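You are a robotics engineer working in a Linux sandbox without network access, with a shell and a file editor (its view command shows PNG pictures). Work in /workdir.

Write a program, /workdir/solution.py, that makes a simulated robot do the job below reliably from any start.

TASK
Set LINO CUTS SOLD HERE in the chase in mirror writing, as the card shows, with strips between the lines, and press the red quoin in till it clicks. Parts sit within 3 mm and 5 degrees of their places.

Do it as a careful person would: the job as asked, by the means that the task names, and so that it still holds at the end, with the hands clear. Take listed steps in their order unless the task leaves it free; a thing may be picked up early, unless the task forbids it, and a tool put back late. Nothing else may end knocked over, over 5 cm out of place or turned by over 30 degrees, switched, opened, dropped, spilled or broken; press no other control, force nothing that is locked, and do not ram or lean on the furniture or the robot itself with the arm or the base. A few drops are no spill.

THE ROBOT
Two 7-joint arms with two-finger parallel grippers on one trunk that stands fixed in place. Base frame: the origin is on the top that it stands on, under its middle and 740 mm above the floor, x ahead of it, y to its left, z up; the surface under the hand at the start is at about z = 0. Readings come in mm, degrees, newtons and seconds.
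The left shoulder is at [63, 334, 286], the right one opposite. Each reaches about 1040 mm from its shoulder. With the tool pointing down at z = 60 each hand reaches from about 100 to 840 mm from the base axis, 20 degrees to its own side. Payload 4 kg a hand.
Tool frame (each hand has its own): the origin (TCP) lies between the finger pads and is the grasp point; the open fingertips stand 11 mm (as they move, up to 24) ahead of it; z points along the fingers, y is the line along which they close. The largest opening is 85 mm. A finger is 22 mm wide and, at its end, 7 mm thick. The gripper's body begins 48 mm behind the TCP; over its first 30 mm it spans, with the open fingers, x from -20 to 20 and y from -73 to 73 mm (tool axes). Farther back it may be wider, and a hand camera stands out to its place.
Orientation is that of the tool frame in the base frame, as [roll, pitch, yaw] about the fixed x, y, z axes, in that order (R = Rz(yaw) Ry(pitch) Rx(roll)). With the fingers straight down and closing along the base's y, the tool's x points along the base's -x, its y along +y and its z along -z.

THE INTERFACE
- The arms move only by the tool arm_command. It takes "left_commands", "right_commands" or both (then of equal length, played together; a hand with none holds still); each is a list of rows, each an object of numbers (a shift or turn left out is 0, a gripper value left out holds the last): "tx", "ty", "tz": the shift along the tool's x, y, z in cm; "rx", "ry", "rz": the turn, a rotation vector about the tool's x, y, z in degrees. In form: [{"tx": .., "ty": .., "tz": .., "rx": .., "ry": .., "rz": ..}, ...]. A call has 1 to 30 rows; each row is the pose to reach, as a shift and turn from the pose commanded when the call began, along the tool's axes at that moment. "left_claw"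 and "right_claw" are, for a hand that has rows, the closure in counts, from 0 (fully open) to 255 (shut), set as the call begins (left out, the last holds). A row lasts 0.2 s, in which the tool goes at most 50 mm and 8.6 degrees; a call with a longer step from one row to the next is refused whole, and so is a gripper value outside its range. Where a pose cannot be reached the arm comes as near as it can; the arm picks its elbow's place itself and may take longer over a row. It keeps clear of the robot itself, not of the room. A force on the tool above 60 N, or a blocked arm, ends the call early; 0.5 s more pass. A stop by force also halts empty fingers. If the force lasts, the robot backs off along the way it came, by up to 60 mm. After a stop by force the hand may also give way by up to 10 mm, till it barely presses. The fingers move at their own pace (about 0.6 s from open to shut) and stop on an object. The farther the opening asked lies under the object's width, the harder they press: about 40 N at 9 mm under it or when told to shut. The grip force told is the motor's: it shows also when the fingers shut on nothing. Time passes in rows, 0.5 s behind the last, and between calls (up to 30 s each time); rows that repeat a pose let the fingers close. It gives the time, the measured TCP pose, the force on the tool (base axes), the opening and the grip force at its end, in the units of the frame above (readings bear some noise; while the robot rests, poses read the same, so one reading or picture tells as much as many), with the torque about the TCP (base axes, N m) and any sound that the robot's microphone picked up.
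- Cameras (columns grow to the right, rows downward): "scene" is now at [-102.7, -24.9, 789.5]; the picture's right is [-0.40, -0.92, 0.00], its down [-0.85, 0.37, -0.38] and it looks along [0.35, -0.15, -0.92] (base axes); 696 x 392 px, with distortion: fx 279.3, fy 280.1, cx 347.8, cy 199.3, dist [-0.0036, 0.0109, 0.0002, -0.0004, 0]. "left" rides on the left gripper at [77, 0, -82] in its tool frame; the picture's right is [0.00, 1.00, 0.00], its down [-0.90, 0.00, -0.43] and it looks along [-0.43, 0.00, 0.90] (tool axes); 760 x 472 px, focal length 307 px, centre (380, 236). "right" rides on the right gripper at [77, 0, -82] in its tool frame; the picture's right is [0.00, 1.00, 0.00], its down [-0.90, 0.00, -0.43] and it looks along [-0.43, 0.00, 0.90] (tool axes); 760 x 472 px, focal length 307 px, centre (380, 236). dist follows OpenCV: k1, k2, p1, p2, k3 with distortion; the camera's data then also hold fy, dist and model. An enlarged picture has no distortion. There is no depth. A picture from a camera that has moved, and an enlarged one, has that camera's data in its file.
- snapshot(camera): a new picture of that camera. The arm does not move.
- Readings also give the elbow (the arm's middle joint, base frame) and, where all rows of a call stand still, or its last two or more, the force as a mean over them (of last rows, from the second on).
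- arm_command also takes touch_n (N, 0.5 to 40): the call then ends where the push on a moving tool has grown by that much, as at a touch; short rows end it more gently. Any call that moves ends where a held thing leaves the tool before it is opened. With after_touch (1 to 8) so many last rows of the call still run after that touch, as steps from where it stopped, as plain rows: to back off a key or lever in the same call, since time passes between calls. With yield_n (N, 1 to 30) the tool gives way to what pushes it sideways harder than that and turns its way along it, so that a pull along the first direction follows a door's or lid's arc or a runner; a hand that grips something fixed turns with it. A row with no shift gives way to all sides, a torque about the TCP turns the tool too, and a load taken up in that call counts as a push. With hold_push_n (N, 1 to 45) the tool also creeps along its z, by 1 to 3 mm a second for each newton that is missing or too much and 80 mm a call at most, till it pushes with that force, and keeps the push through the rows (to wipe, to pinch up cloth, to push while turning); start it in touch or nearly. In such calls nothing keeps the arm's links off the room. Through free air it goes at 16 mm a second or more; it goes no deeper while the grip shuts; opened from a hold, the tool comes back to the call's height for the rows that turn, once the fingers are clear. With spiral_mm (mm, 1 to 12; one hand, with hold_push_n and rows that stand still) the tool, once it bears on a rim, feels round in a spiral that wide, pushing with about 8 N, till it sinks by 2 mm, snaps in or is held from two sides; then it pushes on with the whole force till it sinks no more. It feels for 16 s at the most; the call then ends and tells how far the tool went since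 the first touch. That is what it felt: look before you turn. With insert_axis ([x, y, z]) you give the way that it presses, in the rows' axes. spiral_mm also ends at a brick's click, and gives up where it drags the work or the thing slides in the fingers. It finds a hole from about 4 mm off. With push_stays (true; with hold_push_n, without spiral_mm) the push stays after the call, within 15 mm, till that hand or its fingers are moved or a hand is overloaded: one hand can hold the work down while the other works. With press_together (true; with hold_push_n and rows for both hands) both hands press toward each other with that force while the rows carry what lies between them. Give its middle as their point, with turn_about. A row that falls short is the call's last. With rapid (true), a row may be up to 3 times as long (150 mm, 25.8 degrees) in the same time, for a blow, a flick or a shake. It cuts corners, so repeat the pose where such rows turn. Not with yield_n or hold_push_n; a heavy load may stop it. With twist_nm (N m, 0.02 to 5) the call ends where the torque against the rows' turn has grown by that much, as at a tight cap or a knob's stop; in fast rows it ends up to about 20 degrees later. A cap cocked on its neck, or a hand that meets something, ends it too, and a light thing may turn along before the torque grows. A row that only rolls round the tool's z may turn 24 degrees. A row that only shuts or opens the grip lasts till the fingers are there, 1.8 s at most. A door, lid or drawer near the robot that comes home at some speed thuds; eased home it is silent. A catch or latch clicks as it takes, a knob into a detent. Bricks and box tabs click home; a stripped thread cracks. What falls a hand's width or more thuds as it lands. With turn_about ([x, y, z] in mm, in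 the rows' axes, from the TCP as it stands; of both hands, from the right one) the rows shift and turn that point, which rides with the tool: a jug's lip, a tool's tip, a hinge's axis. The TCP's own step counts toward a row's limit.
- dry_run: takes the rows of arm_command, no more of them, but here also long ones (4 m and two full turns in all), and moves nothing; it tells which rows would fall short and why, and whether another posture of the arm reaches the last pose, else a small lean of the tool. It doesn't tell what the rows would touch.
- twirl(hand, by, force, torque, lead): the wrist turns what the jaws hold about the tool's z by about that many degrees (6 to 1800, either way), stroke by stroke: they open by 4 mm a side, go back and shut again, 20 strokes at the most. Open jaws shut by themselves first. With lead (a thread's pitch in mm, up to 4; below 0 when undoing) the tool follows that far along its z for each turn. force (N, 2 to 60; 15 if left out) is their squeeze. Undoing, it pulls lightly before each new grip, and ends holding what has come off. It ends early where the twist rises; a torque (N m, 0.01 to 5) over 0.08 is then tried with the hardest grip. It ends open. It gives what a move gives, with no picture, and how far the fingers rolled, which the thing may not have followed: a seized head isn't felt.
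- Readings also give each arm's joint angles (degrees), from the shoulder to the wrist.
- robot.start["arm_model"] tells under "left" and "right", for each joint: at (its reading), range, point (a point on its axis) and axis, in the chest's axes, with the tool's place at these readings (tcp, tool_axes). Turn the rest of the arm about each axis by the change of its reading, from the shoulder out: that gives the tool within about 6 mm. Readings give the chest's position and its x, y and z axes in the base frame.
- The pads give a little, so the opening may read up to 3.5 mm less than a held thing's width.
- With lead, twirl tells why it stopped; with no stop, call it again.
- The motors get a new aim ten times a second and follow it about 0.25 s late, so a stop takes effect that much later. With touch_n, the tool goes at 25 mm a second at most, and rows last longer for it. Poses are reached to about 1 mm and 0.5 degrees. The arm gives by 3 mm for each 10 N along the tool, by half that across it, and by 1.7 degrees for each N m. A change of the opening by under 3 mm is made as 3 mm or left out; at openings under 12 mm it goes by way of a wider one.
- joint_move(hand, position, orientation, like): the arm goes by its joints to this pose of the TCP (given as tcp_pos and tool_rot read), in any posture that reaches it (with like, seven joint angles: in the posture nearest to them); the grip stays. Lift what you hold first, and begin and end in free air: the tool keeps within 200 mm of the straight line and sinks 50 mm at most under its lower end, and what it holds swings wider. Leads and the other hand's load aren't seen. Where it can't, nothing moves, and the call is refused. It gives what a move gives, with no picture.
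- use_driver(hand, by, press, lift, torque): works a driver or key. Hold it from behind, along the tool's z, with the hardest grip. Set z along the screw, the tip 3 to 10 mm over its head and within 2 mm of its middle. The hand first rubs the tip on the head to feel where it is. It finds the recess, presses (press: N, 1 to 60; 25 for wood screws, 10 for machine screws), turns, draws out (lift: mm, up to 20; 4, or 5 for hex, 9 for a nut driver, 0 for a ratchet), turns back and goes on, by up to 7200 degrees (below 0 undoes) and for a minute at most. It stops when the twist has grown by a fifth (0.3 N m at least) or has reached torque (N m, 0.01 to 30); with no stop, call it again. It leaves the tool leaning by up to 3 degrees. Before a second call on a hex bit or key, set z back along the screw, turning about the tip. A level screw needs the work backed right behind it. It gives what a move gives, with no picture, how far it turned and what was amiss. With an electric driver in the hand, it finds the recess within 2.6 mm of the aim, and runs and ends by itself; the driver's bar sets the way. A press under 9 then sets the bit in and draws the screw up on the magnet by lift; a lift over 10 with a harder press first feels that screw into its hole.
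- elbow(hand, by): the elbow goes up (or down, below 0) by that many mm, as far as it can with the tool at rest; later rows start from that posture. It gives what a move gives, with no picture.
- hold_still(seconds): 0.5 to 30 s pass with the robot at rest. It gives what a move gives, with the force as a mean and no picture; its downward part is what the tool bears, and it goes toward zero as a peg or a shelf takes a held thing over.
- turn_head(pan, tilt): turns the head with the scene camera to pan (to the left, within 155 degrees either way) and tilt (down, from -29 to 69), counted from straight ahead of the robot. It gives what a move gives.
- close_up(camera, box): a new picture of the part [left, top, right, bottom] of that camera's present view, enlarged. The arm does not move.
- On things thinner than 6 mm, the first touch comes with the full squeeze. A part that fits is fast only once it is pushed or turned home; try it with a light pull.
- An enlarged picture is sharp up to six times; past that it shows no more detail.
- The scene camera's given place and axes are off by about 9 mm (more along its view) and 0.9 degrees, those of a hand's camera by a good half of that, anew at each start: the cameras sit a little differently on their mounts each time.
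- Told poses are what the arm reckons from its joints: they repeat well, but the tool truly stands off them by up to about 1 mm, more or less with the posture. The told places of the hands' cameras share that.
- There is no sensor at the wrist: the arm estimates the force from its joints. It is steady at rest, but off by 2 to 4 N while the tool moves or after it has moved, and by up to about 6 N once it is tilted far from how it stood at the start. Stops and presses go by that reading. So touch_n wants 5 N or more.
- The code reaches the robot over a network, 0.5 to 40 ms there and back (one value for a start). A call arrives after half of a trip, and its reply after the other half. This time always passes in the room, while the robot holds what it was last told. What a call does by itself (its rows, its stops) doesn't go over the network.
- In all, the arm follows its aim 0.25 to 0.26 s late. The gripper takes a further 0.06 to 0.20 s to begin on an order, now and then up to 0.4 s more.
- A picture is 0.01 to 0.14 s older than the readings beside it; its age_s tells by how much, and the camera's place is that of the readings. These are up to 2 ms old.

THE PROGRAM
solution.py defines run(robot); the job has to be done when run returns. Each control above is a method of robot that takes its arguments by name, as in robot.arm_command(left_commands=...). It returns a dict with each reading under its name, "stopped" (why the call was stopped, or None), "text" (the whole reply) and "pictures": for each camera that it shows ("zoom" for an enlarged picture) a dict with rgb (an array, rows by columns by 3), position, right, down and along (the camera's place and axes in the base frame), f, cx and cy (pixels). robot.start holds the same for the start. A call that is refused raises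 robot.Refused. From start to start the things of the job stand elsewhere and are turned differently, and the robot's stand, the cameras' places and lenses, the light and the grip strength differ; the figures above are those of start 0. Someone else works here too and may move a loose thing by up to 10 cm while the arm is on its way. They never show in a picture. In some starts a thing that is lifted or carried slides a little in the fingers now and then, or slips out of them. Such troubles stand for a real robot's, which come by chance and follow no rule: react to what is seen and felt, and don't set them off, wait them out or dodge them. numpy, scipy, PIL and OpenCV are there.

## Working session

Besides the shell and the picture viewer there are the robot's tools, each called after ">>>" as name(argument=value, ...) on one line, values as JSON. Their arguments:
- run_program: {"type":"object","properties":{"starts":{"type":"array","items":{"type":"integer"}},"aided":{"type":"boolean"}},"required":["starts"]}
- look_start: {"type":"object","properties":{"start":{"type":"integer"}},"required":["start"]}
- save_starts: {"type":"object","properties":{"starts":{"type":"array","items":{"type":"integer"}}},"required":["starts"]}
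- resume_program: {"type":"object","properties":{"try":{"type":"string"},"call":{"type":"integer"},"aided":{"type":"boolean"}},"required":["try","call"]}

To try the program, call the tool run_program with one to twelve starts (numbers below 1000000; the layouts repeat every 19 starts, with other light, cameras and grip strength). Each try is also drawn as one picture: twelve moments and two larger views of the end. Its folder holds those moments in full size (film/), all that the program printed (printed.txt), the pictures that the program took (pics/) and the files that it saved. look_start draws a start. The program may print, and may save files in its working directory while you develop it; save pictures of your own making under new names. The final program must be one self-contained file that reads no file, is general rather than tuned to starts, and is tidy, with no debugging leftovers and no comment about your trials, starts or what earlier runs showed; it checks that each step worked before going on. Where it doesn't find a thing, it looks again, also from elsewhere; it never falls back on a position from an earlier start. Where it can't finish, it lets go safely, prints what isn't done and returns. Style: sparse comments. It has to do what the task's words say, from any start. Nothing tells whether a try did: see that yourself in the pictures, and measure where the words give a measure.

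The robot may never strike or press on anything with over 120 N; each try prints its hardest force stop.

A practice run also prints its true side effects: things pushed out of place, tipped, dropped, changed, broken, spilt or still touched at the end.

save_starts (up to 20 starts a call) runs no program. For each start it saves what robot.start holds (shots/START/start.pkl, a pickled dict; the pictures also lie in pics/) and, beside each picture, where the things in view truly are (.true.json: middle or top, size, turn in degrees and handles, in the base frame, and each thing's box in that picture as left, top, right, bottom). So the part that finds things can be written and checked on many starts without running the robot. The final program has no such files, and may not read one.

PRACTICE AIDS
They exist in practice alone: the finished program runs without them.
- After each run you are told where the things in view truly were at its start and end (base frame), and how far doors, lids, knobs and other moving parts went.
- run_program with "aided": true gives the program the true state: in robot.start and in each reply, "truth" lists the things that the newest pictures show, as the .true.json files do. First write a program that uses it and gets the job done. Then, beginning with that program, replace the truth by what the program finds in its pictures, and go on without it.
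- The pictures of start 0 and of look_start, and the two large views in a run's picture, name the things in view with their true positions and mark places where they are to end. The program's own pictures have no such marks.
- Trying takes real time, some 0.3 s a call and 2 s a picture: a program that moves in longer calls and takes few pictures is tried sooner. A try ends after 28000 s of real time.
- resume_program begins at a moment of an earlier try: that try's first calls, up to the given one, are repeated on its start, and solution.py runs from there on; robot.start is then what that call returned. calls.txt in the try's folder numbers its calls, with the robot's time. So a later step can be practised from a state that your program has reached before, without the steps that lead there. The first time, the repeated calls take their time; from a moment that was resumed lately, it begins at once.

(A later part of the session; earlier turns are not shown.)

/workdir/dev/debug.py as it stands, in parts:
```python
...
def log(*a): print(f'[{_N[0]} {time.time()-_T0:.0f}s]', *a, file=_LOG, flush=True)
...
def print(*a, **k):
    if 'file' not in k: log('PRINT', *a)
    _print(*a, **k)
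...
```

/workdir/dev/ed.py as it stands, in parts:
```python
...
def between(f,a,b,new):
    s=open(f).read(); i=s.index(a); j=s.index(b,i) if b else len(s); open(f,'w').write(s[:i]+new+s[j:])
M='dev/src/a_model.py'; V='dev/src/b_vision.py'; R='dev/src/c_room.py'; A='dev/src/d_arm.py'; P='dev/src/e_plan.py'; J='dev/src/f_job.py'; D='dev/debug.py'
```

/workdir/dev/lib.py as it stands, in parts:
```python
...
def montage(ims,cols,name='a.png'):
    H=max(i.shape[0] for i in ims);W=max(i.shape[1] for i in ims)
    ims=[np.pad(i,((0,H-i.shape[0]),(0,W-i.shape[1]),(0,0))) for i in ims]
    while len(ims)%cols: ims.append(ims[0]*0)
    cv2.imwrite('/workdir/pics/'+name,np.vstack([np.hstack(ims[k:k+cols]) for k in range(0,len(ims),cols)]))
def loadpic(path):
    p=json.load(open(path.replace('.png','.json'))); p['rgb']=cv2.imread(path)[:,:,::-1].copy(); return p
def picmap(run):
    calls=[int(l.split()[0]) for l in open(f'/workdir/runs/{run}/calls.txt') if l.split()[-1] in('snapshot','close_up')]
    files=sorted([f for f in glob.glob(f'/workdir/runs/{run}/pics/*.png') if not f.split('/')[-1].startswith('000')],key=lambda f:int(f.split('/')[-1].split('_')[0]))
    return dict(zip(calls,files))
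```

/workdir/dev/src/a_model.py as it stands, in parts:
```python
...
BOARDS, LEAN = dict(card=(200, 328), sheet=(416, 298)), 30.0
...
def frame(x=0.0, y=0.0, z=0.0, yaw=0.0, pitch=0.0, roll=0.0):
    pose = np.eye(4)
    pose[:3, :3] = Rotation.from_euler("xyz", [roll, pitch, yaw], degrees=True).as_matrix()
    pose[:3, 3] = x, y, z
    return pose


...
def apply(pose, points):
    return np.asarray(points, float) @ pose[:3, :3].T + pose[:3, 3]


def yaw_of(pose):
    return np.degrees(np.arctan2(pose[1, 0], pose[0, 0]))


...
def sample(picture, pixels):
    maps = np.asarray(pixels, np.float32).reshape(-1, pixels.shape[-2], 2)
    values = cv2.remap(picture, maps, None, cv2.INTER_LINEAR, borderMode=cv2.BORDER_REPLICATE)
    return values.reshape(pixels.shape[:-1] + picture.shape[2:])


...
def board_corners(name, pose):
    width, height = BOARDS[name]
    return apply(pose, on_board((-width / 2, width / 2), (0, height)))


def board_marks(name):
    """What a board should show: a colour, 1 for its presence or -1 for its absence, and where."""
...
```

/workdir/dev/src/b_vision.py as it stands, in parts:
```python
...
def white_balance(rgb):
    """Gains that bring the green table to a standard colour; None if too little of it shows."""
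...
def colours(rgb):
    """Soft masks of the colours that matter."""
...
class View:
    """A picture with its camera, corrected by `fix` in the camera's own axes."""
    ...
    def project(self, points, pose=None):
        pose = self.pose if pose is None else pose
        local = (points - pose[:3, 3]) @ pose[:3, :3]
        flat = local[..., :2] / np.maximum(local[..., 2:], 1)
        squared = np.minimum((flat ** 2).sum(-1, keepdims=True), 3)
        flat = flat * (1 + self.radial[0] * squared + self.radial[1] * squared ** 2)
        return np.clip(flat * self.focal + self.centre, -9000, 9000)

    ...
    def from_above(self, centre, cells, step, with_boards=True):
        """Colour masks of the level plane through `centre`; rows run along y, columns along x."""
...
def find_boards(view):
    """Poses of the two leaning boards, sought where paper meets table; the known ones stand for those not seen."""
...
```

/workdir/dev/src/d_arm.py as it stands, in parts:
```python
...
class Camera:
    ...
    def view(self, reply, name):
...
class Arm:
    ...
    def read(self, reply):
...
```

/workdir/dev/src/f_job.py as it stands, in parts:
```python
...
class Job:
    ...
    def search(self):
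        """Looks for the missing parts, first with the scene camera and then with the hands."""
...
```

```bash
cd /workdir; cat dev/ed.py dev/t27.py dev/lib.py dev/build.py dev/mockall.sh dev/p.py; cat dev/debug.py; ls dev shots runs
```

```text
def sub(f,a,b):
    s=open(f).read(); assert s.count(a)==1,(f,a,s.count(a)); open(f,'w').write(s.replace(a,b))
def between(f,a,b,new):
    s=open(f).read(); i=s.index(a); j=s.index(b,i) if b else len(s); open(f,'w').write(s[:i]+new+s[j:])
M='dev/src/a_model.py'; V='dev/src/b_vision.py'; R='dev/src/c_room.py'; A='dev/src/d_arm.py'; P='dev/src/e_plan.py'; J='dev/src/f_job.py'; D='dev/debug.py'
exec(open('/workdir/dev/lib.py').read())
import re
ims=[]; SCORES={}
def show(p,fix,label):
    v=View(p,fix,white_balance(p['rgb'])); t=time.time(); N=find_boards(v); t=time.time()-t
    im=cv2.resize(p['rgb'][:,:,::-1],None,fx=1.5,fy=1.5,interpolation=cv2.INTER_CUBIC)
    for n,b in N.items(): cv2.polylines(im,[((v.project(board_corners(n,b)[[0,1,3,2]])+.5)*1.5).round().astype(int)],True,(0,0,255) if n=='card' else (255,0,0),1)
    u,w=(v.project(apply(N['sheet'],(120,30,60)))*1.5).astype(int) if 'sheet' in N else (500,200); im=np.pad(im,((300,300),(300,300),(0,0)))[w+160:w+420,u+70:u+520].copy()
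    cv2.putText(im,label+' '+' '.join(f'{s:.2f}' for s in SCORES.values()),(4,14),0,0.5,(0,255,255),1); ims.append(im); print(label,{k:(b[:2,3].round(),round(yaw_of(b))) for k,b in N.items()},{k:round(float(s),2) for k,s in SCORES.items()},f'{t:.1f}s')
if sys.argv[1]=='starts':
    for s in range(19): show(start(s)['pictures']['scene'],np.zeros(6),str(s))
for run in sorted(sum([glob.glob(f'/workdir/runs/{a}*') for a in sys.argv[1:]],[])):
    M=picmap(run.split('/')[-1]); L=open(run+'/log.txt').read()
    m=re.search(r"\[(\d+) \d+s\] get_bearings -> scene \[(.*?)\] boards (.*) wall \[(.*?)\]",L)
    show(loadpic(M[min(M)]),np.zeros(6),run[-7:]+' first')
    c=min(k for k,f in M.items() if k>int(m[1]) and 'scene' in f); show(loadpic(M[c]),np.array(m[2].split(),float),run[-7:])
montage(ims,4)
import glob,pickle,json,time,sys
for _f in sorted(glob.glob('/workdir/dev/src/*.py')): exec(compile(open(_f).read(),_f,'exec'))
View.__init__.__defaults__=({},)
np.set_printoptions(suppress=True,precision=2,linewidth=200)
def truth(s):
    th={}
    for c in ['scene','left','right']:
        for x in json.load(open(f'/workdir/shots/{s}/pics/000_{c}.true.json'))['things']: th[(x['name'],tuple(x['centre']))]=x
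    return [(x['name'].split()[1].upper() if 'letter' in x['name'] else x['name'].split()[1],frame(*x['centre'][:2],0,x['yaw'])) for x in th.values()]
def start(s): return pickle.load(open(f'/workdir/shots/{s}/start.pkl','rb'))
def draw(im,view,pts,col=(0,0,255),s=1):
    for u,v in (view.project(pts)+.5)*s-.5: cv2.circle(im,(int(round(u*16)),int(round(v*16))),12,col,-1,cv2.LINE_AA,4)
def montage(ims,cols,name='a.png'):
    H=max(i.shape[0] for i in ims);W=max(i.shape[1] for i in ims)
    ims=[np.pad(i,((0,H-i.shape[0]),(0,W-i.shape[1]),(0,0))) for i in ims]
    while len(ims)%cols: ims.append(ims[0]*0)
    cv2.imwrite('/workdir/pics/'+name,np.vstack([np.hstack(ims[k:k+cols]) for k in range(0,len(ims),cols)]))
def loadpic(path):
    p=json.load(open(path.replace('.png','.json'))); p['rgb']=cv2.imread(path)[:,:,::-1].copy(); return p
def picmap(run):
    calls=[int(l.split()[0]) for l in open(f'/workdir/runs/{run}/calls.txt') if l.split()[-1] in('snapshot','close_up')]
    files=sorted([f for f in glob.glob(f'/workdir/runs/{run}/pics/*.png') if not f.split('/')[-1].startswith('000')],key=lambda f:int(f.split('/')[-1].split('_')[0]))
    return dict(zip(calls,files))
import glob,sys
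s=''.join(open(f).read() for f in sorted(glob.glob('/workdir/dev/src/*.py')))
for extra in sys.argv[1:]: s+='\n\n'+open('/workdir/dev/'+extra+'.py').read()
compile(s,'solution.py','exec'); open('/workdir/solution.py','w').write(s); print(len(s.splitlines()),'lines')
export OMP_NUM_THREADS=1 OPENBLAS_NUM_THREADS=1
cd /workdir; a=""; b=""; i=0
for x in "$@"; do if [ $((i%2)) = 0 ]; then a="$a $x"; else b="$b $x"; fi; i=$((i+1)); done
python3 dev/mock.py $a > /tmp/a.txt 2>&1 &
python3 dev/mock.py $b > /tmp/b.txt 2>&1; wait
cat /tmp/a.txt /tmp/b.txt | sed -e 's/park\[ *135. *-\?610. *400. *-\?15.\]//g' -e 's/\[-\?0. -\?0. -\?0.\]//g' | cut -c1-600 | sort -n
exec(open('/workdir/dev/lib.py').read())
# usage: p.py cols scale run:call,call,...  (nearest picture at or after the call)
ims=[]
for a in sys.argv[3:]:
    run,cs=a.split(':'); run=glob.glob(f'/workdir/runs/{run.replace("/","_start")}')[0].split('/')[-1]; M=picmap(run)
    for c in cs.split(','):
        c=min(k for k in M if k>=int(c)); im=cv2.imread(M[c]); s=float(sys.argv[2])*760/im.shape[1]; im=cv2.resize(im,None,fx=s,fy=s,interpolation=cv2.INTER_AREA if s<1 else cv2.INTER_CUBIC)
        cv2.putText(im,f'{run} {c} {M[c].split("/")[-1][:-4]}',(4,14),0,0.45,(0,255,255),1); ims.append(im)
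montage(ims,int(sys.argv[1]))
import time, pickle, traceback
np.set_printoptions(suppress=True, precision=2, linewidth=200)
_LOG = open('log.txt', 'w'); _N = [0]; _T0 = time.time(); _POSES = {}
def log(*a): print(f'[{_N[0]} {time.time()-_T0:.0f}s]', *a, file=_LOG, flush=True)
class _Robot:
    def __init__(s, r): s.r = r; s.start = r.start; s.Refused = r.Refused; s.truth = r.start.get('truth')
    def __getattr__(s, name):
        def call(**kw):
            _N[0] += 1
            reply = getattr(s.r, name)(**kw)
            if reply.get('truth'): s.truth = reply['truth']
            if name in ('snapshot', 'close_up'): _POSES[_N[0]] = (name, kw, {k: v for k, v in reply.items() if k not in ('pictures', 'text')})
            extra = {k: v for k, v in reply.items() if not k.startswith(('left', 'right', 'chest', 'head', 'stopped in')) and k not in ('text', 'pictures', 'clock', 'truth') and v}
            if name in ('elbow', 'joint_move'): log('   ', name, np.round(reply[kw['hand']+'_joint angles']).astype(int), reply[kw['hand']+'_tcp_pos'], extra or '')
            if name == 'arm_command':
                h = 'left' if 'left_commands' in kw else 'right'
                log('   ', h[0], len(kw[h+'_commands']), {k: v for k, v in kw.items() if 'commands' not in k} or '', reply[h+'_tcp_pos'], reply[h+'_tool_rot'], 'F', reply[h+'_contact_force'], 'gap', reply[h+'_finger_gap'], 'q', np.round(reply[h+'_joint angles']).astype(int), extra or '')
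            return reply
        return call
def _trace(cls, name, show=lambda *a, **k: '', after=lambda r, *a, **k: ''):
    f = getattr(cls, name)
    def g(*a, **k):
        log(name, show(*a, **k))
        r = f(*a, **k)
        t = after(r, *a, **k)
        if t: log(name, '->', t)
        return r
    setattr(cls, name, g)
def _p(pose): return np.r_[pose[:3, 3], yaw_of(pose)].round(1)
def _parts(job): return ' '.join(f'{p.kind}({p.pose[0,3]:.0f},{p.pose[1,3]:.0f},{yaw_of(p.pose):.0f}{'' if p.stands_on_table() else ',z%.0f,s%.0f' % (p.pose[2,3], slant(p.pose))})' for p in job.room.loose)
_trace(Job, 'calibrate_hand', lambda j, a: a.side, lambda r, j, a: f'{a.camera.fix} {_p(j.room.chase)}')
_trace(Job, 'get_bearings', after=lambda r, j: f'scene {j.scene.fix} boards { {k: _p(v) for k, v in j.room.boards.items()} } wall {_p(j.room.wall)}')
_trace(Job, 'look_around', lambda j, c: c.name, lambda r, j, c: f'{len(j.room.loose)} {_parts(j)} unclear {[p[:2].round().tolist() for p in j.unclear]}')
_trace(Job, 'search', lambda j: j.missing())
_trace(Job, 'find_card')
_trace(Job, 'fetch', lambda j, p: p[0].kind)
_trace(Job, 'approach', lambda j, a, g: f'{a.side} {g.part.kind} {_p(g.part.pose)} tool {state_of(g.part.pose @ g.pose).round()} open {g.opening}', lambda r, j, a, g: f'{r} {_p(g.part.pose)}')
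_trace(Job, 'put_down', after=lambda r, j, a, p: f'{_p(j.room.loose[-1].pose)} slant {slant(j.room.loose[-1].pose):.0f}')
_trace(Job, 'take_stock', after=lambda r, j: f'done {len(j.room.done)}')
_trace(Job, 'identify_stray', lambda j, v, n, p: f'{n} {p}', lambda r, *a: r and f'{r.kind} {_p(r.pose)} slant {slant(r.pose):.0f}')
_trace(Job, 'place', lambda j, a, s, *r: s.kind)
_trace(Job, 'empty_hand')
_fit = View.fit; _SH = []; _FITS = []; _sits = sits_at
def sits_at(view, kind, place):
    _FITS.clear(); r = _sits(view, kind, place); p, s = max(_FITS, key=lambda f: f[1], default=(place, 0)); log('  SET', kind, untwist(relative(place, p))[[0, 1, 5]], round(s, 2), '' if r else 'NO'); return r
def _logged_fit(self, edges, pose, reaches, freedom=(50, 50, 0, 0, 0, 30)):
    r = _fit(self, edges, pose, reaches, freedom); _SH.append(float(r[1]))
    who = traceback.extract_stack(limit=2)[0].name
    if who == 'sits_at' or traceback.extract_stack(limit=3)[0].name == 'sits_at': _FITS.append(r)
    if who in ('see_chase',) and reaches[0] == 2 and r[1] < 0.75: log('  fit', who, untwist(relative(pose, r[0])), round(r[1], 2))
    return r
View.fit = _logged_fit
_held = Arm.see_held
def _seen(self):
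    before = self.held.pose.copy(); first = self.seen is None
    try: _held(self)
    finally: log('  HELD', 'first' if first else 'later', self.held.kind, untwist(relative(before, self.held.pose)), [round(x, 2) for x in _SH[-(1 if first else 8):]])
Arm.see_held = _seen
_print = print
def print(*a, **k):
    if 'file' not in k: log('PRINT', *a)
    _print(*a, **k)
_run = run
def run(robot):
    try: _run(_Robot(robot))
    finally: pickle.dump(_POSES, open('poses.pkl', 'wb'))
    _print(f'calls {_N[0]}, {time.time()-_T0:.0f} s')
dev:
base.py
build.py
col.py
debug.py
ed.py
ends.py
fit0.py
fit1.py
fit2.py
gl.py
lib.py
m.py
mean.pkl
mock.py
mockall.sh
p.py
quoins.pkl
src
src_015
src_016
stats.py
t1.py
t10.py
t11.py
t12.py
t13.py
t14.py
t15.py
t16.py
t2.py
t20.py
t21.py
t22.py
t23.py
t24.py
t25.py
t26.py
t27.py
t28.py
t3.py
t4.py
t5.py
t6.py
t7.py
t8.py
t9.py
v1_debug.py
world0.pkl
world1.pkl
world10.pkl
world11.pkl
world12.pkl
world13.pkl
world14.pkl
world15.pkl
world16.pkl
world17.pkl
world18.pkl
world2.pkl
world3.pkl
world4.pkl
world5.pkl
world6.pkl
world7.pkl
world8.pkl
world9.pkl

runs:
002_start1
003_start6
004_start6
005_start6
006_start6
007_start6
008_start6
009_start6
010_start6
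011_start0
011_start1
011_start2
011_start5
012_start2
012_start6
013_start12
013_start17
013_start9
014_start0
015_start0
015_start1
015_start2
015_start5
016_start0
016_start1
016_start13
016_start17
016_start2
016_start3
016_start7
016_start9
017_start0

shots:
0
1
10
11
12
13
14
15
16
17
18
2
3
4
5
6
7
8
9
```

```bash
cd /workdir; python3 dev/t27.py starts; cat shots/17/pics/000_scene.true.json | head -c 1500; cat dev/mock.py
```

```text
0 {'card': (array([ 518., -436.]), -92), 'sheet': (array([520.,   4.]), -81)} {'card': 0.83, 'sheet': 0.74} 2.5s
1 {'card': (array([ 504., -232.]), -90), 'sheet': (array([518., 222.]), -96)} {'card': 0.93, 'sheet': 0.68} 2.5s
2 {'sheet': (array([444., 214.]), 0)} {'card': 0.15, 'sheet': 0.64} 1.4s
3 {'sheet': (array([ 464., -268.]), -89)} {'card': 0.46, 'sheet': 0.7} 1.7s
4 {'card': (array([ 492., -554.]), -93), 'sheet': (array([ 524., -212.]), -96)} {'card': 0.86, 'sheet': 0.77} 2.4s
5 {'card': (array([ 516., -660.]), -91), 'sheet': (array([ 540., -378.]), -89)} {'card': 0.53, 'sheet': 0.58} 1.6s
6 {'card': (array([ 506., -240.]), -90), 'sheet': (array([532., 170.]), -84)} {'card': 0.96, 'sheet': 0.78} 2.4s
7 {'card': (array([ 484., -208.]), -91), 'sheet': (array([526.,  48.]), -88)} {'card': 0.78, 'sheet': 0.61} 2.4s
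8 {'card': (array([ 480., -510.]), -93), 'sheet': (array([500., -88.]), -98)} {'card': 0.94, 'sheet': 0.66} 2.3s
9 {'sheet': (array([550., 184.]), 0)} {'card': 0.35, 'sheet': 0.58} 1.5s
10 {'card': (array([ 482., -238.]), -91), 'sheet': (array([476., 106.]), -88)} {'card': 0.9, 'sheet': 0.78} 2.4s
11 {'card': (array([ 496., -476.]), -91), 'sheet': (array([522., -94.]), -95)} {'card': 0.77, 'sheet': 0.74} 2.3s
12 {'sheet': (array([464., 184.]), -3)} {'card': 0.23, 'sheet': 0.74} 1.4s
13 {'card': (array([ 796., -304.]), -45), 'sheet': (array([500.,  20.]), -36)} {'card': 0.61, 'sheet': 0.77} 1.8s
14 {'card': (array([ 424., -186.]), -89), 'sheet': (array([456., 120.]), -92)} {'card': 0.79, 'sheet': 0.77} 1.9s
15 {'card': (array([ 502., -478.]), -93), 'sheet': (array([ 512., -104.]), -89)} {'card': 0.7, 'sheet': 0.75} 2.1s
16 {'card': (array([ 498., -246.]), -90), 'sheet': (array([524.,  78.]), -90)} {'card': 0.88, 'sheet': 0.68} 1.9s
17 {'sheet': (array([498., 216.]), 0)} {'card': 0.14, 'sheet': 0.63} 1.3s
18 {'sheet': (array([472.,  74.]), -47)} {'card': 0.46, 'sheet': 0.73} 1.5s
{"time_s": 0.0, "things": [{"name": "type chase", "centre": [500.0, 16.0, 9.0], "size": [129.0, 252.0, 18.0], "yaw": 0.0, "tilt": 0, "foot_top_z": [0.0, 18.0], "box": [295, 169, 379, 207]}, {"name": "letter l block", "centre": [734.0, 116.0, 12.0], "size": [24.0, 30.0, 23.0], "yaw": 24.0, "tilt": 0, "foot_top_z": [0.0, 23.0], "box": [302, 127, 313, 138]}, {"name": "letter i block", "centre": [816.0, -104.0, 12.0], "size": [16.0, 30.0, 23.0], "yaw": 167.0, "tilt": 0, "foot_top_z": [0.0, 23.0], "box": [364, 113, 374, 121]}, {"name": "letter n block", "centre": [237.0, 188.0, 12.0], "size": [32.0, 30.0, 23.0], "yaw": -61.0, "tilt": 0, "foot_top_z": [0.0, 23.0], "box": [261, 261, 278, 279]}, {"name":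 "letter o block", "centre": [628.0, -135.0, 12.0], "size": [28.0, 30.0, 23.0], "yaw": -157.0, "tilt": 0, "foot_top_z": [0.0, 23.0], "box": [376, 149, 389, 162]}, {"name": "spacing strip", "centre": [363.0, 97.0, 6.0], "size": [100.0, 16.0, 12.0], "yaw": 10.0, "tilt": 0, "foot_top_z": [0.0, 12.0], "box": [302, 211, 313, 244]}, {"name": "letter c block", "centre": [322.0, -243.0, 12.0], "size": [25.0, 30.0, 23.0], "yaw": 109.0, "tilt": 0, "foot_top_z": [0.0, 23.0], "box": [423, 230, 437, 245]}, {"name": "letter u block", "centre": [156.0, -78.0, 12.0], "size": [28.0, 30.0, 23.0], "yaw": -80.0, "tilt": 0, "foot_top_z": [0.0, 23.0], "box": [367, 291, 381, 308]}, {"name": "letter t block", "centre": [933.0, -63.0, 12.0], "size": [25.0, 30.0, 23.0], "yaw": 95.0, "tilt": 0, "foot_top_z": [0# kinematic mock: checks that planning gets through every layout
exec(open('/workdir/dev/lib.py').read())
import os
class Fake:
    def __init__(s,st):
        s.start=st; s.Refused=KeyError; s.T={h:frame(*st[h+'_tcp_pos'],*st[h+'_tool_rot'][::-1]) for h in('left','right')}; s.gap=dict(left=85.,right=85.); s.rows=0; s.calls=0; s.hold=None
    def reply(s):
        r=dict(stopped=None,heard='snap')
        for h,T in s.T.items():
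            e,b,l,_=posture(h,T[None]); r.update({h+'_tcp_pos':T[:3,3],h+'_tool_rot':Rotation.from_matrix(T[:3,:3]).as_euler('xyz',degrees=True),h+'_finger_gap':s.gap[h],h+'_contact_force':[0,0,0],h+'_elbow':e[0],h+'_joint angles':[0]*6+[l[0]*(1 if h=='left' else -1)]})
        return r
    def arm_command(s,**k):
        h='left' if 'left_commands' in k else 'right'; rows=k[h+'_commands']; s.rows+=len(rows); s.calls+=1
        prev=np.eye(4)
        for r in rows:
            P=twist(np.array([r[x] for x in('tx','ty','tz','rx','ry','rz')])*[10,10,10,1,1,1]); d=untwist(relative(prev,P)); prev=P
            if np.linalg.norm(d[:3])>50 or np.linalg.norm(d[3:])>8.6: print('   TOO LONG',d)
        s.T[h]=s.T[h]@P
        if h+'_claw' in k: s.gap[h]=max(np.interp(-k[h+'_claw'],-np.array((255,220,190,160,100,0)),(0,11.2,22,32,52,85.2)),s.hold or 0)
        return s.reply()
    def elbow(s,**k): return s.reply()
    def turn_head(s,**k): return s.reply()
def parts_of(s):
    d=start(s); P=[Part(k,p) for k,p in truth(s) if k in SIZE]; Q=[]
    for p in P:
        if all(apart(p.pose,q.pose)>10 for q in Q): Q.append(p)
    for h in('left','right'):
        p=d['pictures'][h]; g=white_balance(p['rgb'])
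        if g is None: continue
        v=View(p,np.zeros(6),g); v.hide_fingers(frame(*d[h+'_tcp_pos'],*d[h+'_tool_rot'][::-1]),85)
        for n,q in spots(v,(np.array([-200,-850]),np.array([1100,850]))):
            x=identify(v,n,q)
            if x and all(apart(x.pose,q.pose)>20 for q in Q): Q.append(x)
    return Q
def world(s):
    f=f'/workdir/dev/world{s}.pkl'
    if not os.path.exists(f):
        d=start(s); p=d['pictures']['scene']; v=View(p,np.zeros(6),white_balance(p['rgb'])); B=find_boards(v)
        pickle.dump((B,find_wall(v,B),table_outline(v),[(p.kind,p.pose) for p in parts_of(s)]),open(f,'wb'))
    return pickle.load(open(f,'rb'))
QUOIN=pickle.load(open('/workdir/dev/quoins.pkl','rb')) if os.path.exists('/workdir/dev/quoins.pkl') else {}
def hook(job,slot): pass
def mock(s,shuffle=0):
    B,W,O,parts=world(s); rob=Fake(start(s)); rob.start=dict(rob.start,**rob.reply()); job=Job(rob); room=job.room; room.boards,room.wall,room.outline=B,W,O
    if 'card' not in B: B['card']=B['sheet']@frame(360,-20)
    room.chase=[x for k,x in truth(s) if k=='chase'][0]; room.chase=room.chase@frame(yaw=90)@frame(y=-16.3) if False else room.chase@frame(y=-16.3)
    rng=np.random.default_rng(shuffle)
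    if shuffle: parts=[(k,p@frame(yaw=rng.uniform(0,360)*(k in WIDTH))) for k,p in parts]
    if s in QUOIN: parts=[p for p in parts if p[0]!='quoin']+[('quoin',frame(*QUOIN[s],0,rng.uniform(0,360)))]
    if shuffle%2 or s in QUOIN: parts=[(k,p@stance(k,roll=90) if k=='quoin' else p) for k,p in parts]
    if shuffle>=10: parts=[(k,p@stances(k)[rng.integers(len(stances(k)))] if k!='quoin' and rng.random()<.3 else p) for k,p in parts]
    log=[]; t=time.time()
    for a in job.arms: b=a.tool; a.get_clear(); a.at_rest=a.bulk(); log.append(f'{(a.tool[:3,3]-b[:3,3]).round()}')
    for a in job.arms: a.park(); log.append(f'park{state_of(a.tool)[:4].round()}')
    for a in job.arms:
        if room.off_wall(SHOULDER[a.side])>250:
            job.use(a); off=room.chase[:3,3]-SHOULDER[a.side]; out=np.degrees(np.arctan2(off[1],off[0]))
            n=sum(a.face(room.chase[:3,3],dd,out+tt) for tt,dd in ((50, 260), (120, 190), (180, 310), (240, 190), (310, 240))); a.calibrated=n>=3; log.append(f'cal{n}')
    job.clear_hands(); room.doubt=14.; room.loose=[Part(k,p) for k,p in parts]
    job.missing=lambda: []; job.refresh=lambda v: list(room.loose); job.misplaced=lambda a,s:[]; job.see_chase=lambda v,s: room.chase; job.look_around=lambda c:None; job.find_chase_again=lambda:None
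    for a in job.arms: a.camera.look=lambda:None; a.see_held=lambda:None
    def tm(view):
        x,y=np.meshgrid(np.arange(-200,201)*5.+400,np.arange(-240,241)*5.); pts=np.dstack([x,y,0*x]); bare=np.zeros(x.shape,np.uint8)
        px=lambda p: np.round((np.asarray(p)[:,:2]-(-600,-1200))/5).astype(np.int32)
        cv2.fillConvexPoly(bare,px(O),1)
        rect=lambda P,a,b,c,d: cv2.fillConvexPoly(bare,px(apply(P,[(a,c,0),(b,c,0),(b,d,0),(a,d,0)])),0)
        rect(room.chase,-68,68,-112,142); rect(frame(),-400,90,-60,60)
        for h in SHOULDER.values(): rect(frame(*h[:2]),-150,120,-70,70)
        for n,b in B.items(): rect(b,-BOARDS[n][0]/2,BOARDS[n][0]/2,0,400)
        for p in room.loose: rect(p.pose,-SIZE[p.kind][0]/2,SIZE[p.kind][0]/2,-15,15)
        return bare,pts
    globals()['table_map']=tm; job.scene.look=lambda:None
    pick=job.pick
    def pk(a,g):
        rob.hold=g.width; pick(a,g); rob.hold=None; lean=np.linalg.norm(state_of(a.tool)[4:]); log.append(a.side[0].lower()+g.part.kind[0]+(f'/{lean:.0f}' if lean>1 else ''))
    job.pick=pk
    globals()['print']=lambda *a: log.append('<'+' '.join(map(str,a))+'>')
    job.take_stock=job.empty_hand
    for slot in job.slots:
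        if not any(p.kind==slot.kind for p in room.loose): room.done.append(slot); log.append('-'); continue
        job.remaining=lambda: [x for x in job.slots[job.slots.index(slot):] if x not in room.done]
        try:
            room.doubt=14.
            for _ in range(12):
                if slot not in room.done:
                    try: job.advance(slot)
                    except Trouble as e: log.append(f'<{e}>'); job.empty_hand()
            if slot not in room.done: raise Lost('loop')
        except Lost as e: log.append(f'!!!{e} {[p.pose[:2,3].round() for p in room.loose if p.kind==slot.kind]}'); room.done.append(slot); hook(job,slot); room.loose=[p for p in room.loose if p not in [p for p in room.loose if p.kind==slot.kind][:1]]; job.left.held=job.right.held=None
    del globals()['print']
    print(s,' '.join(log),f'| rows {rob.rows} calls {rob.calls} cpu {time.time()-t:.0f}',flush=True)
if __name__=='__main__':
    for a in sys.argv[1:]:
        s,_,sh=a.partition(':')
        try: mock(int(s),int(sh or 0))
        except Trouble as e: globals().pop('print',0); print(s,'TROUBLE',e)
```

View /workdir/pics/a.png

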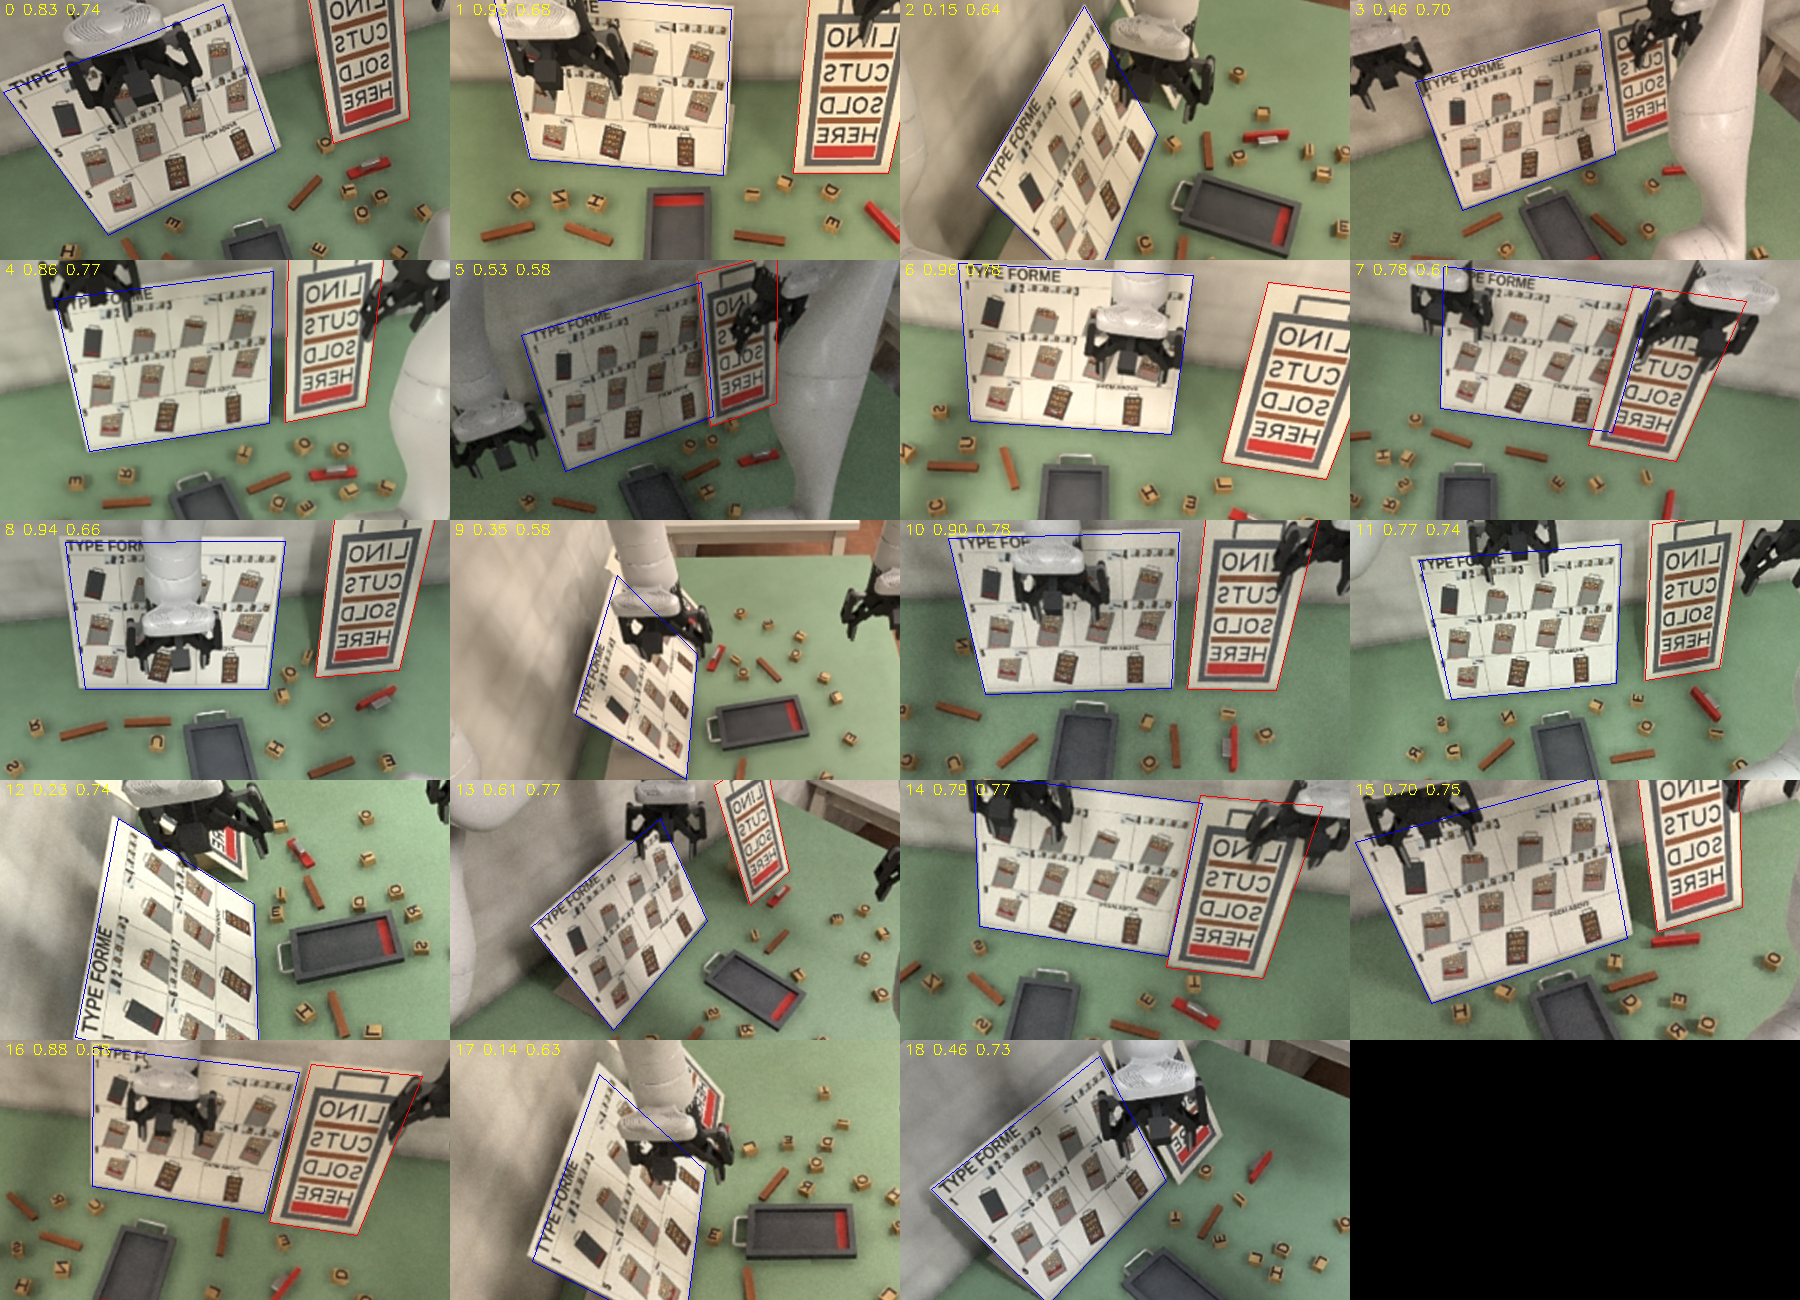

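```bash
cd /workdir; cat > dev/t29.py <<'E'
exec(open('/workdir/dev/lib.py').read())
import re
ims=[]; SCORES={}
for s in (17,9,2,13):
    run=f'/workdir/runs/016_start{s}'; M=picmap(run.split('/')[-1]); L=open(run+'/log.txt').read()
    m=re.search(r"\[(\d+) \d+s\] get_bearings -> scene \[(.*?)\] boards (.*) wall \[(.*?)\]",L); print(s,m[3])
    c=min(k for k,f in M.items() if k>int(m[1]) and 'scene' in f); p=loadpic(M[c])
    v=View(p,np.array(m[2].split(),float),white_balance(p['rgb'])); N=find_boards(v)
    im=cv2.resize(p['rgb'][:,:,::-1],None,fx=4,fy=4,interpolation=cv2.INTER_CUBIC)
    for n,b in N.items(): cv2.polylines(im,[((v.project(board_corners(n,b)[[0,1,3,2]])+.5)*4).round().astype(int)],True,(0,0,255) if n=='card' else (255,0,0),1)
    u,w=(v.project(apply(N['sheet'],(300,30,60)))*4).astype(int); ims.append(np.pad(im,((400,400),(400,400),(0,0)))[w+150:w+650,u+150:u+650].copy())
    print({k:(b[:2,3].round(),round(yaw_of(b))) for k,b in N.items()},SCORES)
montage(ims,4)
E
python3 dev/t29.py
```

```text
17 {'sheet': array([488., 216.,   0.,   0.]), 'card': array([886., 194.,   0.,  -1.])}
{'sheet': (array([484., 214.]), 0)} {'card': np.float32(0.24810073), 'sheet': np.float32(0.7712402)}
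9 {'sheet': array([558. , 198. ,   0. ,  -0.5]), 'card': array([836., 192.,   0.,  -3.])}
{'sheet': (array([552., 196.]), 1)} {'card': np.float32(0.33225802), 'sheet': np.float32(0.6589261)}
2 {'sheet': array([454. , 214. ,   0. ,  -0.5]), 'card': array([846. , 194. ,   0. ,  -1.5])}
{'card': (array([842., 190.]), -1), 'sheet': (array([454., 210.]), 0)} {'card': np.float32(0.5342762), 'sheet': np.float32(0.71472186)}
13 {'sheet': array([508.,   8.,   0., -37.]), 'card': array([ 800., -314.,    0.,  -47.])}
{'card': (array([ 798., -316.]), -46), 'sheet': (array([504.,   8.]), -37)} {'card': np.float32(0.60161096), 'sheet': np.float32(0.792073)}
```

View /workdir/pics/a.png

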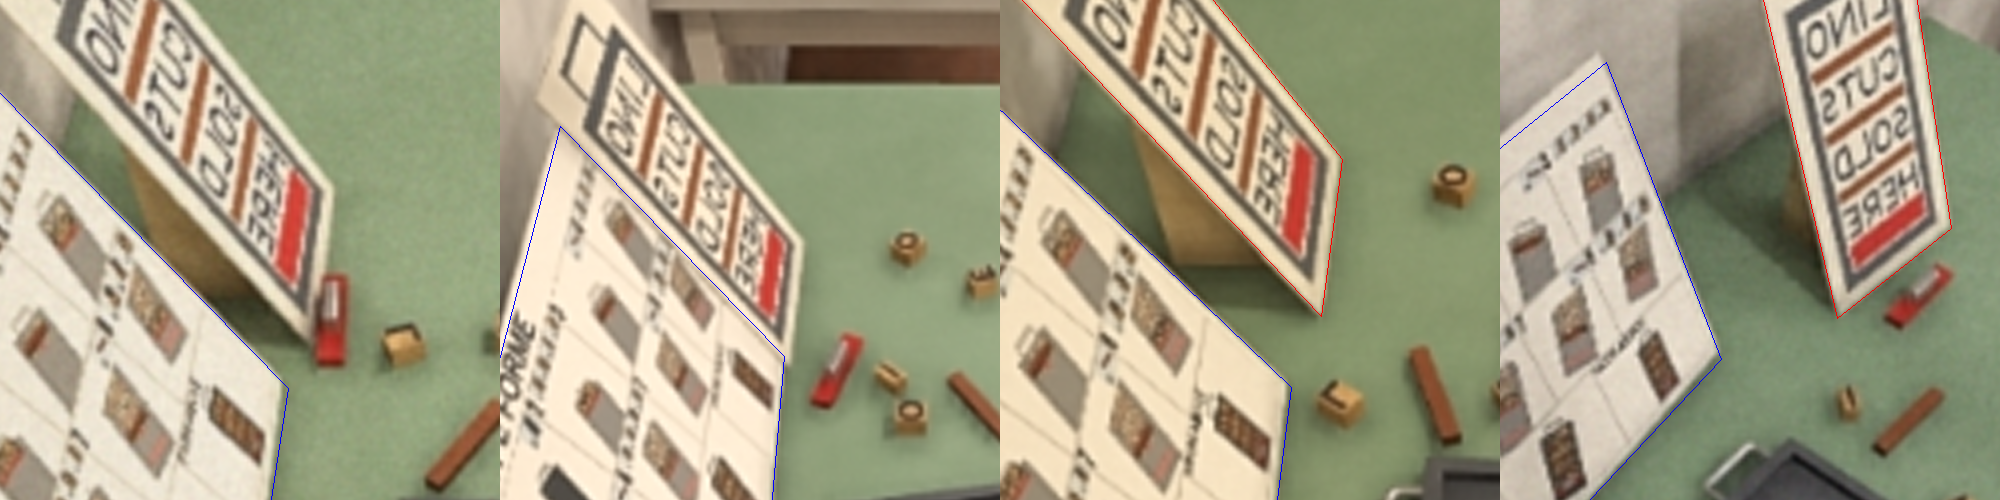

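```bash
cd /workdir; cat > /tmp/e.py <<'E'
exec(open('dev/ed.py').read())
between(V,'def find_boards(view):','def table_map','''def find_board(view, name):
    """The pose of a leaning board, sought where paper meets table, and how well it fits."""
    above = view.from_above(np.array([500.0, 0, 3]), (160, 200), 5.0)
    foot = (cv2.blur(above["paper"], (9, 9)) > 0.1) & (cv2.blur(above["table"], (9, 9)) > 0.15)
    origins, yaws = above["points"][::2, ::2][foot[::2, ::2]] * [1, 1, 0], np.arange(0, 360, 4)
    if not len(origins):
        return None, 0
    masks, counts = colours(cv2.GaussianBlur(view.rgb, (0, 0), 0.6)), view.clear.copy()
    if name == "sheet" and "card" in view.boards:
        cv2.fillConvexPoly(counts, cv2.convexHull(view.project(board_corners("card", view.boards["card"])).astype(np.int32)), 0)
    for blur, step in ((1.5, 3), (0.7, 1), (0.3, 0)):
        evidence = [(cv2.GaussianBlur(np.float32(sign * (2 * masks[colour] - 1) * counts), (0, 0), blur * view.focal[0] / 280), points)
                    for colour, sign, points in board_marks(name)]
        scores = np.array([np.mean([sample(layer, view.project(origins[:, None] + apply(frame(yaw=yaw), points))).mean(1)
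                                    for layer, points in evidence], axis=0) for yaw in yaws])
        i, j = np.unravel_index(scores.argmax(), scores.shape)
        pose, yaws = frame(*origins[j], yaws[i]), yaws[i] + step * np.arange(-2, 2.1, 0.5)
        origins = origins[j] + step * np.array(list(product(range(-6, 7), range(-6, 7), [0])))
    return pose, scores.max()


''')
E
python3 /tmp/e.py
cat > dev/t29.py <<'E'
exec(open('/workdir/dev/lib.py').read())
import re
ims=[]
for s in (17,9,2,13,0,1,3,7):
    run=f'/workdir/runs/016_start{s}'; M=picmap(run.split('/')[-1]); L=open(run+'/log.txt').read()
    m=re.search(r"\[(\d+) \d+s\] get_bearings -> scene \[(.*?)\] boards (.*) wall \[(.*?)\]",L); print(s,m[3])
    c=min(k for k,f in M.items() if k>int(m[1]) and 'scene' in f); p=loadpic(M[c]); N={}
    v=View(p,np.array(m[2].split(),float),white_balance(p['rgb']),N)
    for n in BOARDS:
        t=time.time(); N[n],sc=find_board(v,n); b=N[n]
        mk=colours(cv2.GaussianBlur(v.rgb,(0,0),.6))
        print('  ',n,b[:2,3].round(),round(yaw_of(b),1),round(float(sc),2),np.array([sg*(2*sample(mk[c],v.project(apply(b,P))).mean()-1) for c,sg,P in board_marks(n)]),f'{time.time()-t:.1f}s')
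    im=cv2.resize(p['rgb'][:,:,::-1],None,fx=4,fy=4,interpolation=cv2.INTER_CUBIC)
    for n,b in N.items(): cv2.polylines(im,[((v.project(board_corners(n,b)[[0,1,3,2]])+.5)*4).round().astype(int)],True,(0,0,255) if n=='card' else (255,0,0),1)
    u,w=(v.project(apply(N['sheet'],(300,30,60)))*4).astype(int); ims.append(np.pad(im,((400,400),(400,400),(0,0)))[w+150:w+650,u+150:u+650].copy())
montage(ims,4)
E
python3 dev/t29.py
```

```text
17 {'sheet': array([488., 216.,   0.,   0.]), 'card': array([886., 194.,   0.,  -1.])}
   card [ 823. -386.] -179.5 0.3 [ 0.08  1.   -0.95  0.96 -1.    1.    1.  ] 1.2s
   sheet [485. 215.] -0.5 0.78 [0.79 0.88 0.96 0.5  0.8 ] 1.1s
9 {'sheet': array([558. , 198. ,   0. ,  -0.5]), 'card': array([836., 192.,   0.,  -3.])}
   card [1118. -386.] -179.0 0.35 [ 0.36  1.   -0.87  0.96 -1.    1.    1.  ] 1.5s
   sheet [553. 195.] 0.5 0.67 [ 0.92  0.9   0.96 -0.31  0.86] 1.4s
2 {'sheet': array([454. , 214. ,   0. ,  -0.5]), 'card': array([846. , 194. ,   0. ,  -1.5])}
   card [ 351. -385.] 179.5 0.29 [-0.02  1.   -0.92  0.98 -1.    1.    1.  ] 1.3s
   sheet [455. 210.] 0.0 0.72 [0.85 0.95 0.95 0.06 0.81] 1.2s
13 {'sheet': array([508.,   8.,   0., -37.]), 'card': array([ 800., -314.,    0.,  -47.])}
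   card [ 800. -317.] -45.5 0.69 [ 0.97  0.88  0.97  0.51  0.95  0.69 -0.14] 1.2s
   sheet [503.   7.] -36.5 0.81 [0.75 0.94 0.99 0.6  0.78] 1.1s
0 {'sheet': array([492., -18.,   0., -80.]), 'card': array([ 490. , -438. ,    0. ,  -88.5])}
   card [ 493. -438.] -90.0 0.94 [0.99 0.95 1.   0.75 1.   1.   0.91] 1.7s
   sheet [493. -15.] -80.0 0.79 [0.95 1.   1.   0.27 0.74] 1.6s
1 {'sheet': array([506., 210.,   0., -95.]), 'card': array([ 494., -240.,    0.,  -88.])}
   card [ 498. -239.] -89.0 0.94 [1.   0.97 1.   0.63 1.   0.99 0.99] 1.6s
   sheet [509. 214.] -95.0 0.74 [ 0.96  1.    1.   -0.02  0.75] 1.6s
3 {'sheet': array([ 490. , -480. ,    0. ,  -89.5]), 'card': array([ 494. , -586. ,    0. ,  -92.5])}
   card [ 494. -591.] -90.0 0.79 [ 1.    0.99  1.   -0.25  0.99  0.92  0.9 ] 1.4s
   sheet [ 482. -269.] -89.5 0.73 [ 0.9   0.99  0.97 -0.22  0.74] 1.3s
7 {'sheet': array([530. ,  42. ,   0. , -88.5]), 'card': array([ 498., -240.,    0.,  -92.])}
   card [ 492. -241.] -90.0 0.83 [1.   0.96 1.   0.13 0.99 0.91 0.86] 1.5s
   sheet [527.  23.] -87.0 0.66 [0.79 0.81 0.23 0.21 0.64] 1.4s
```

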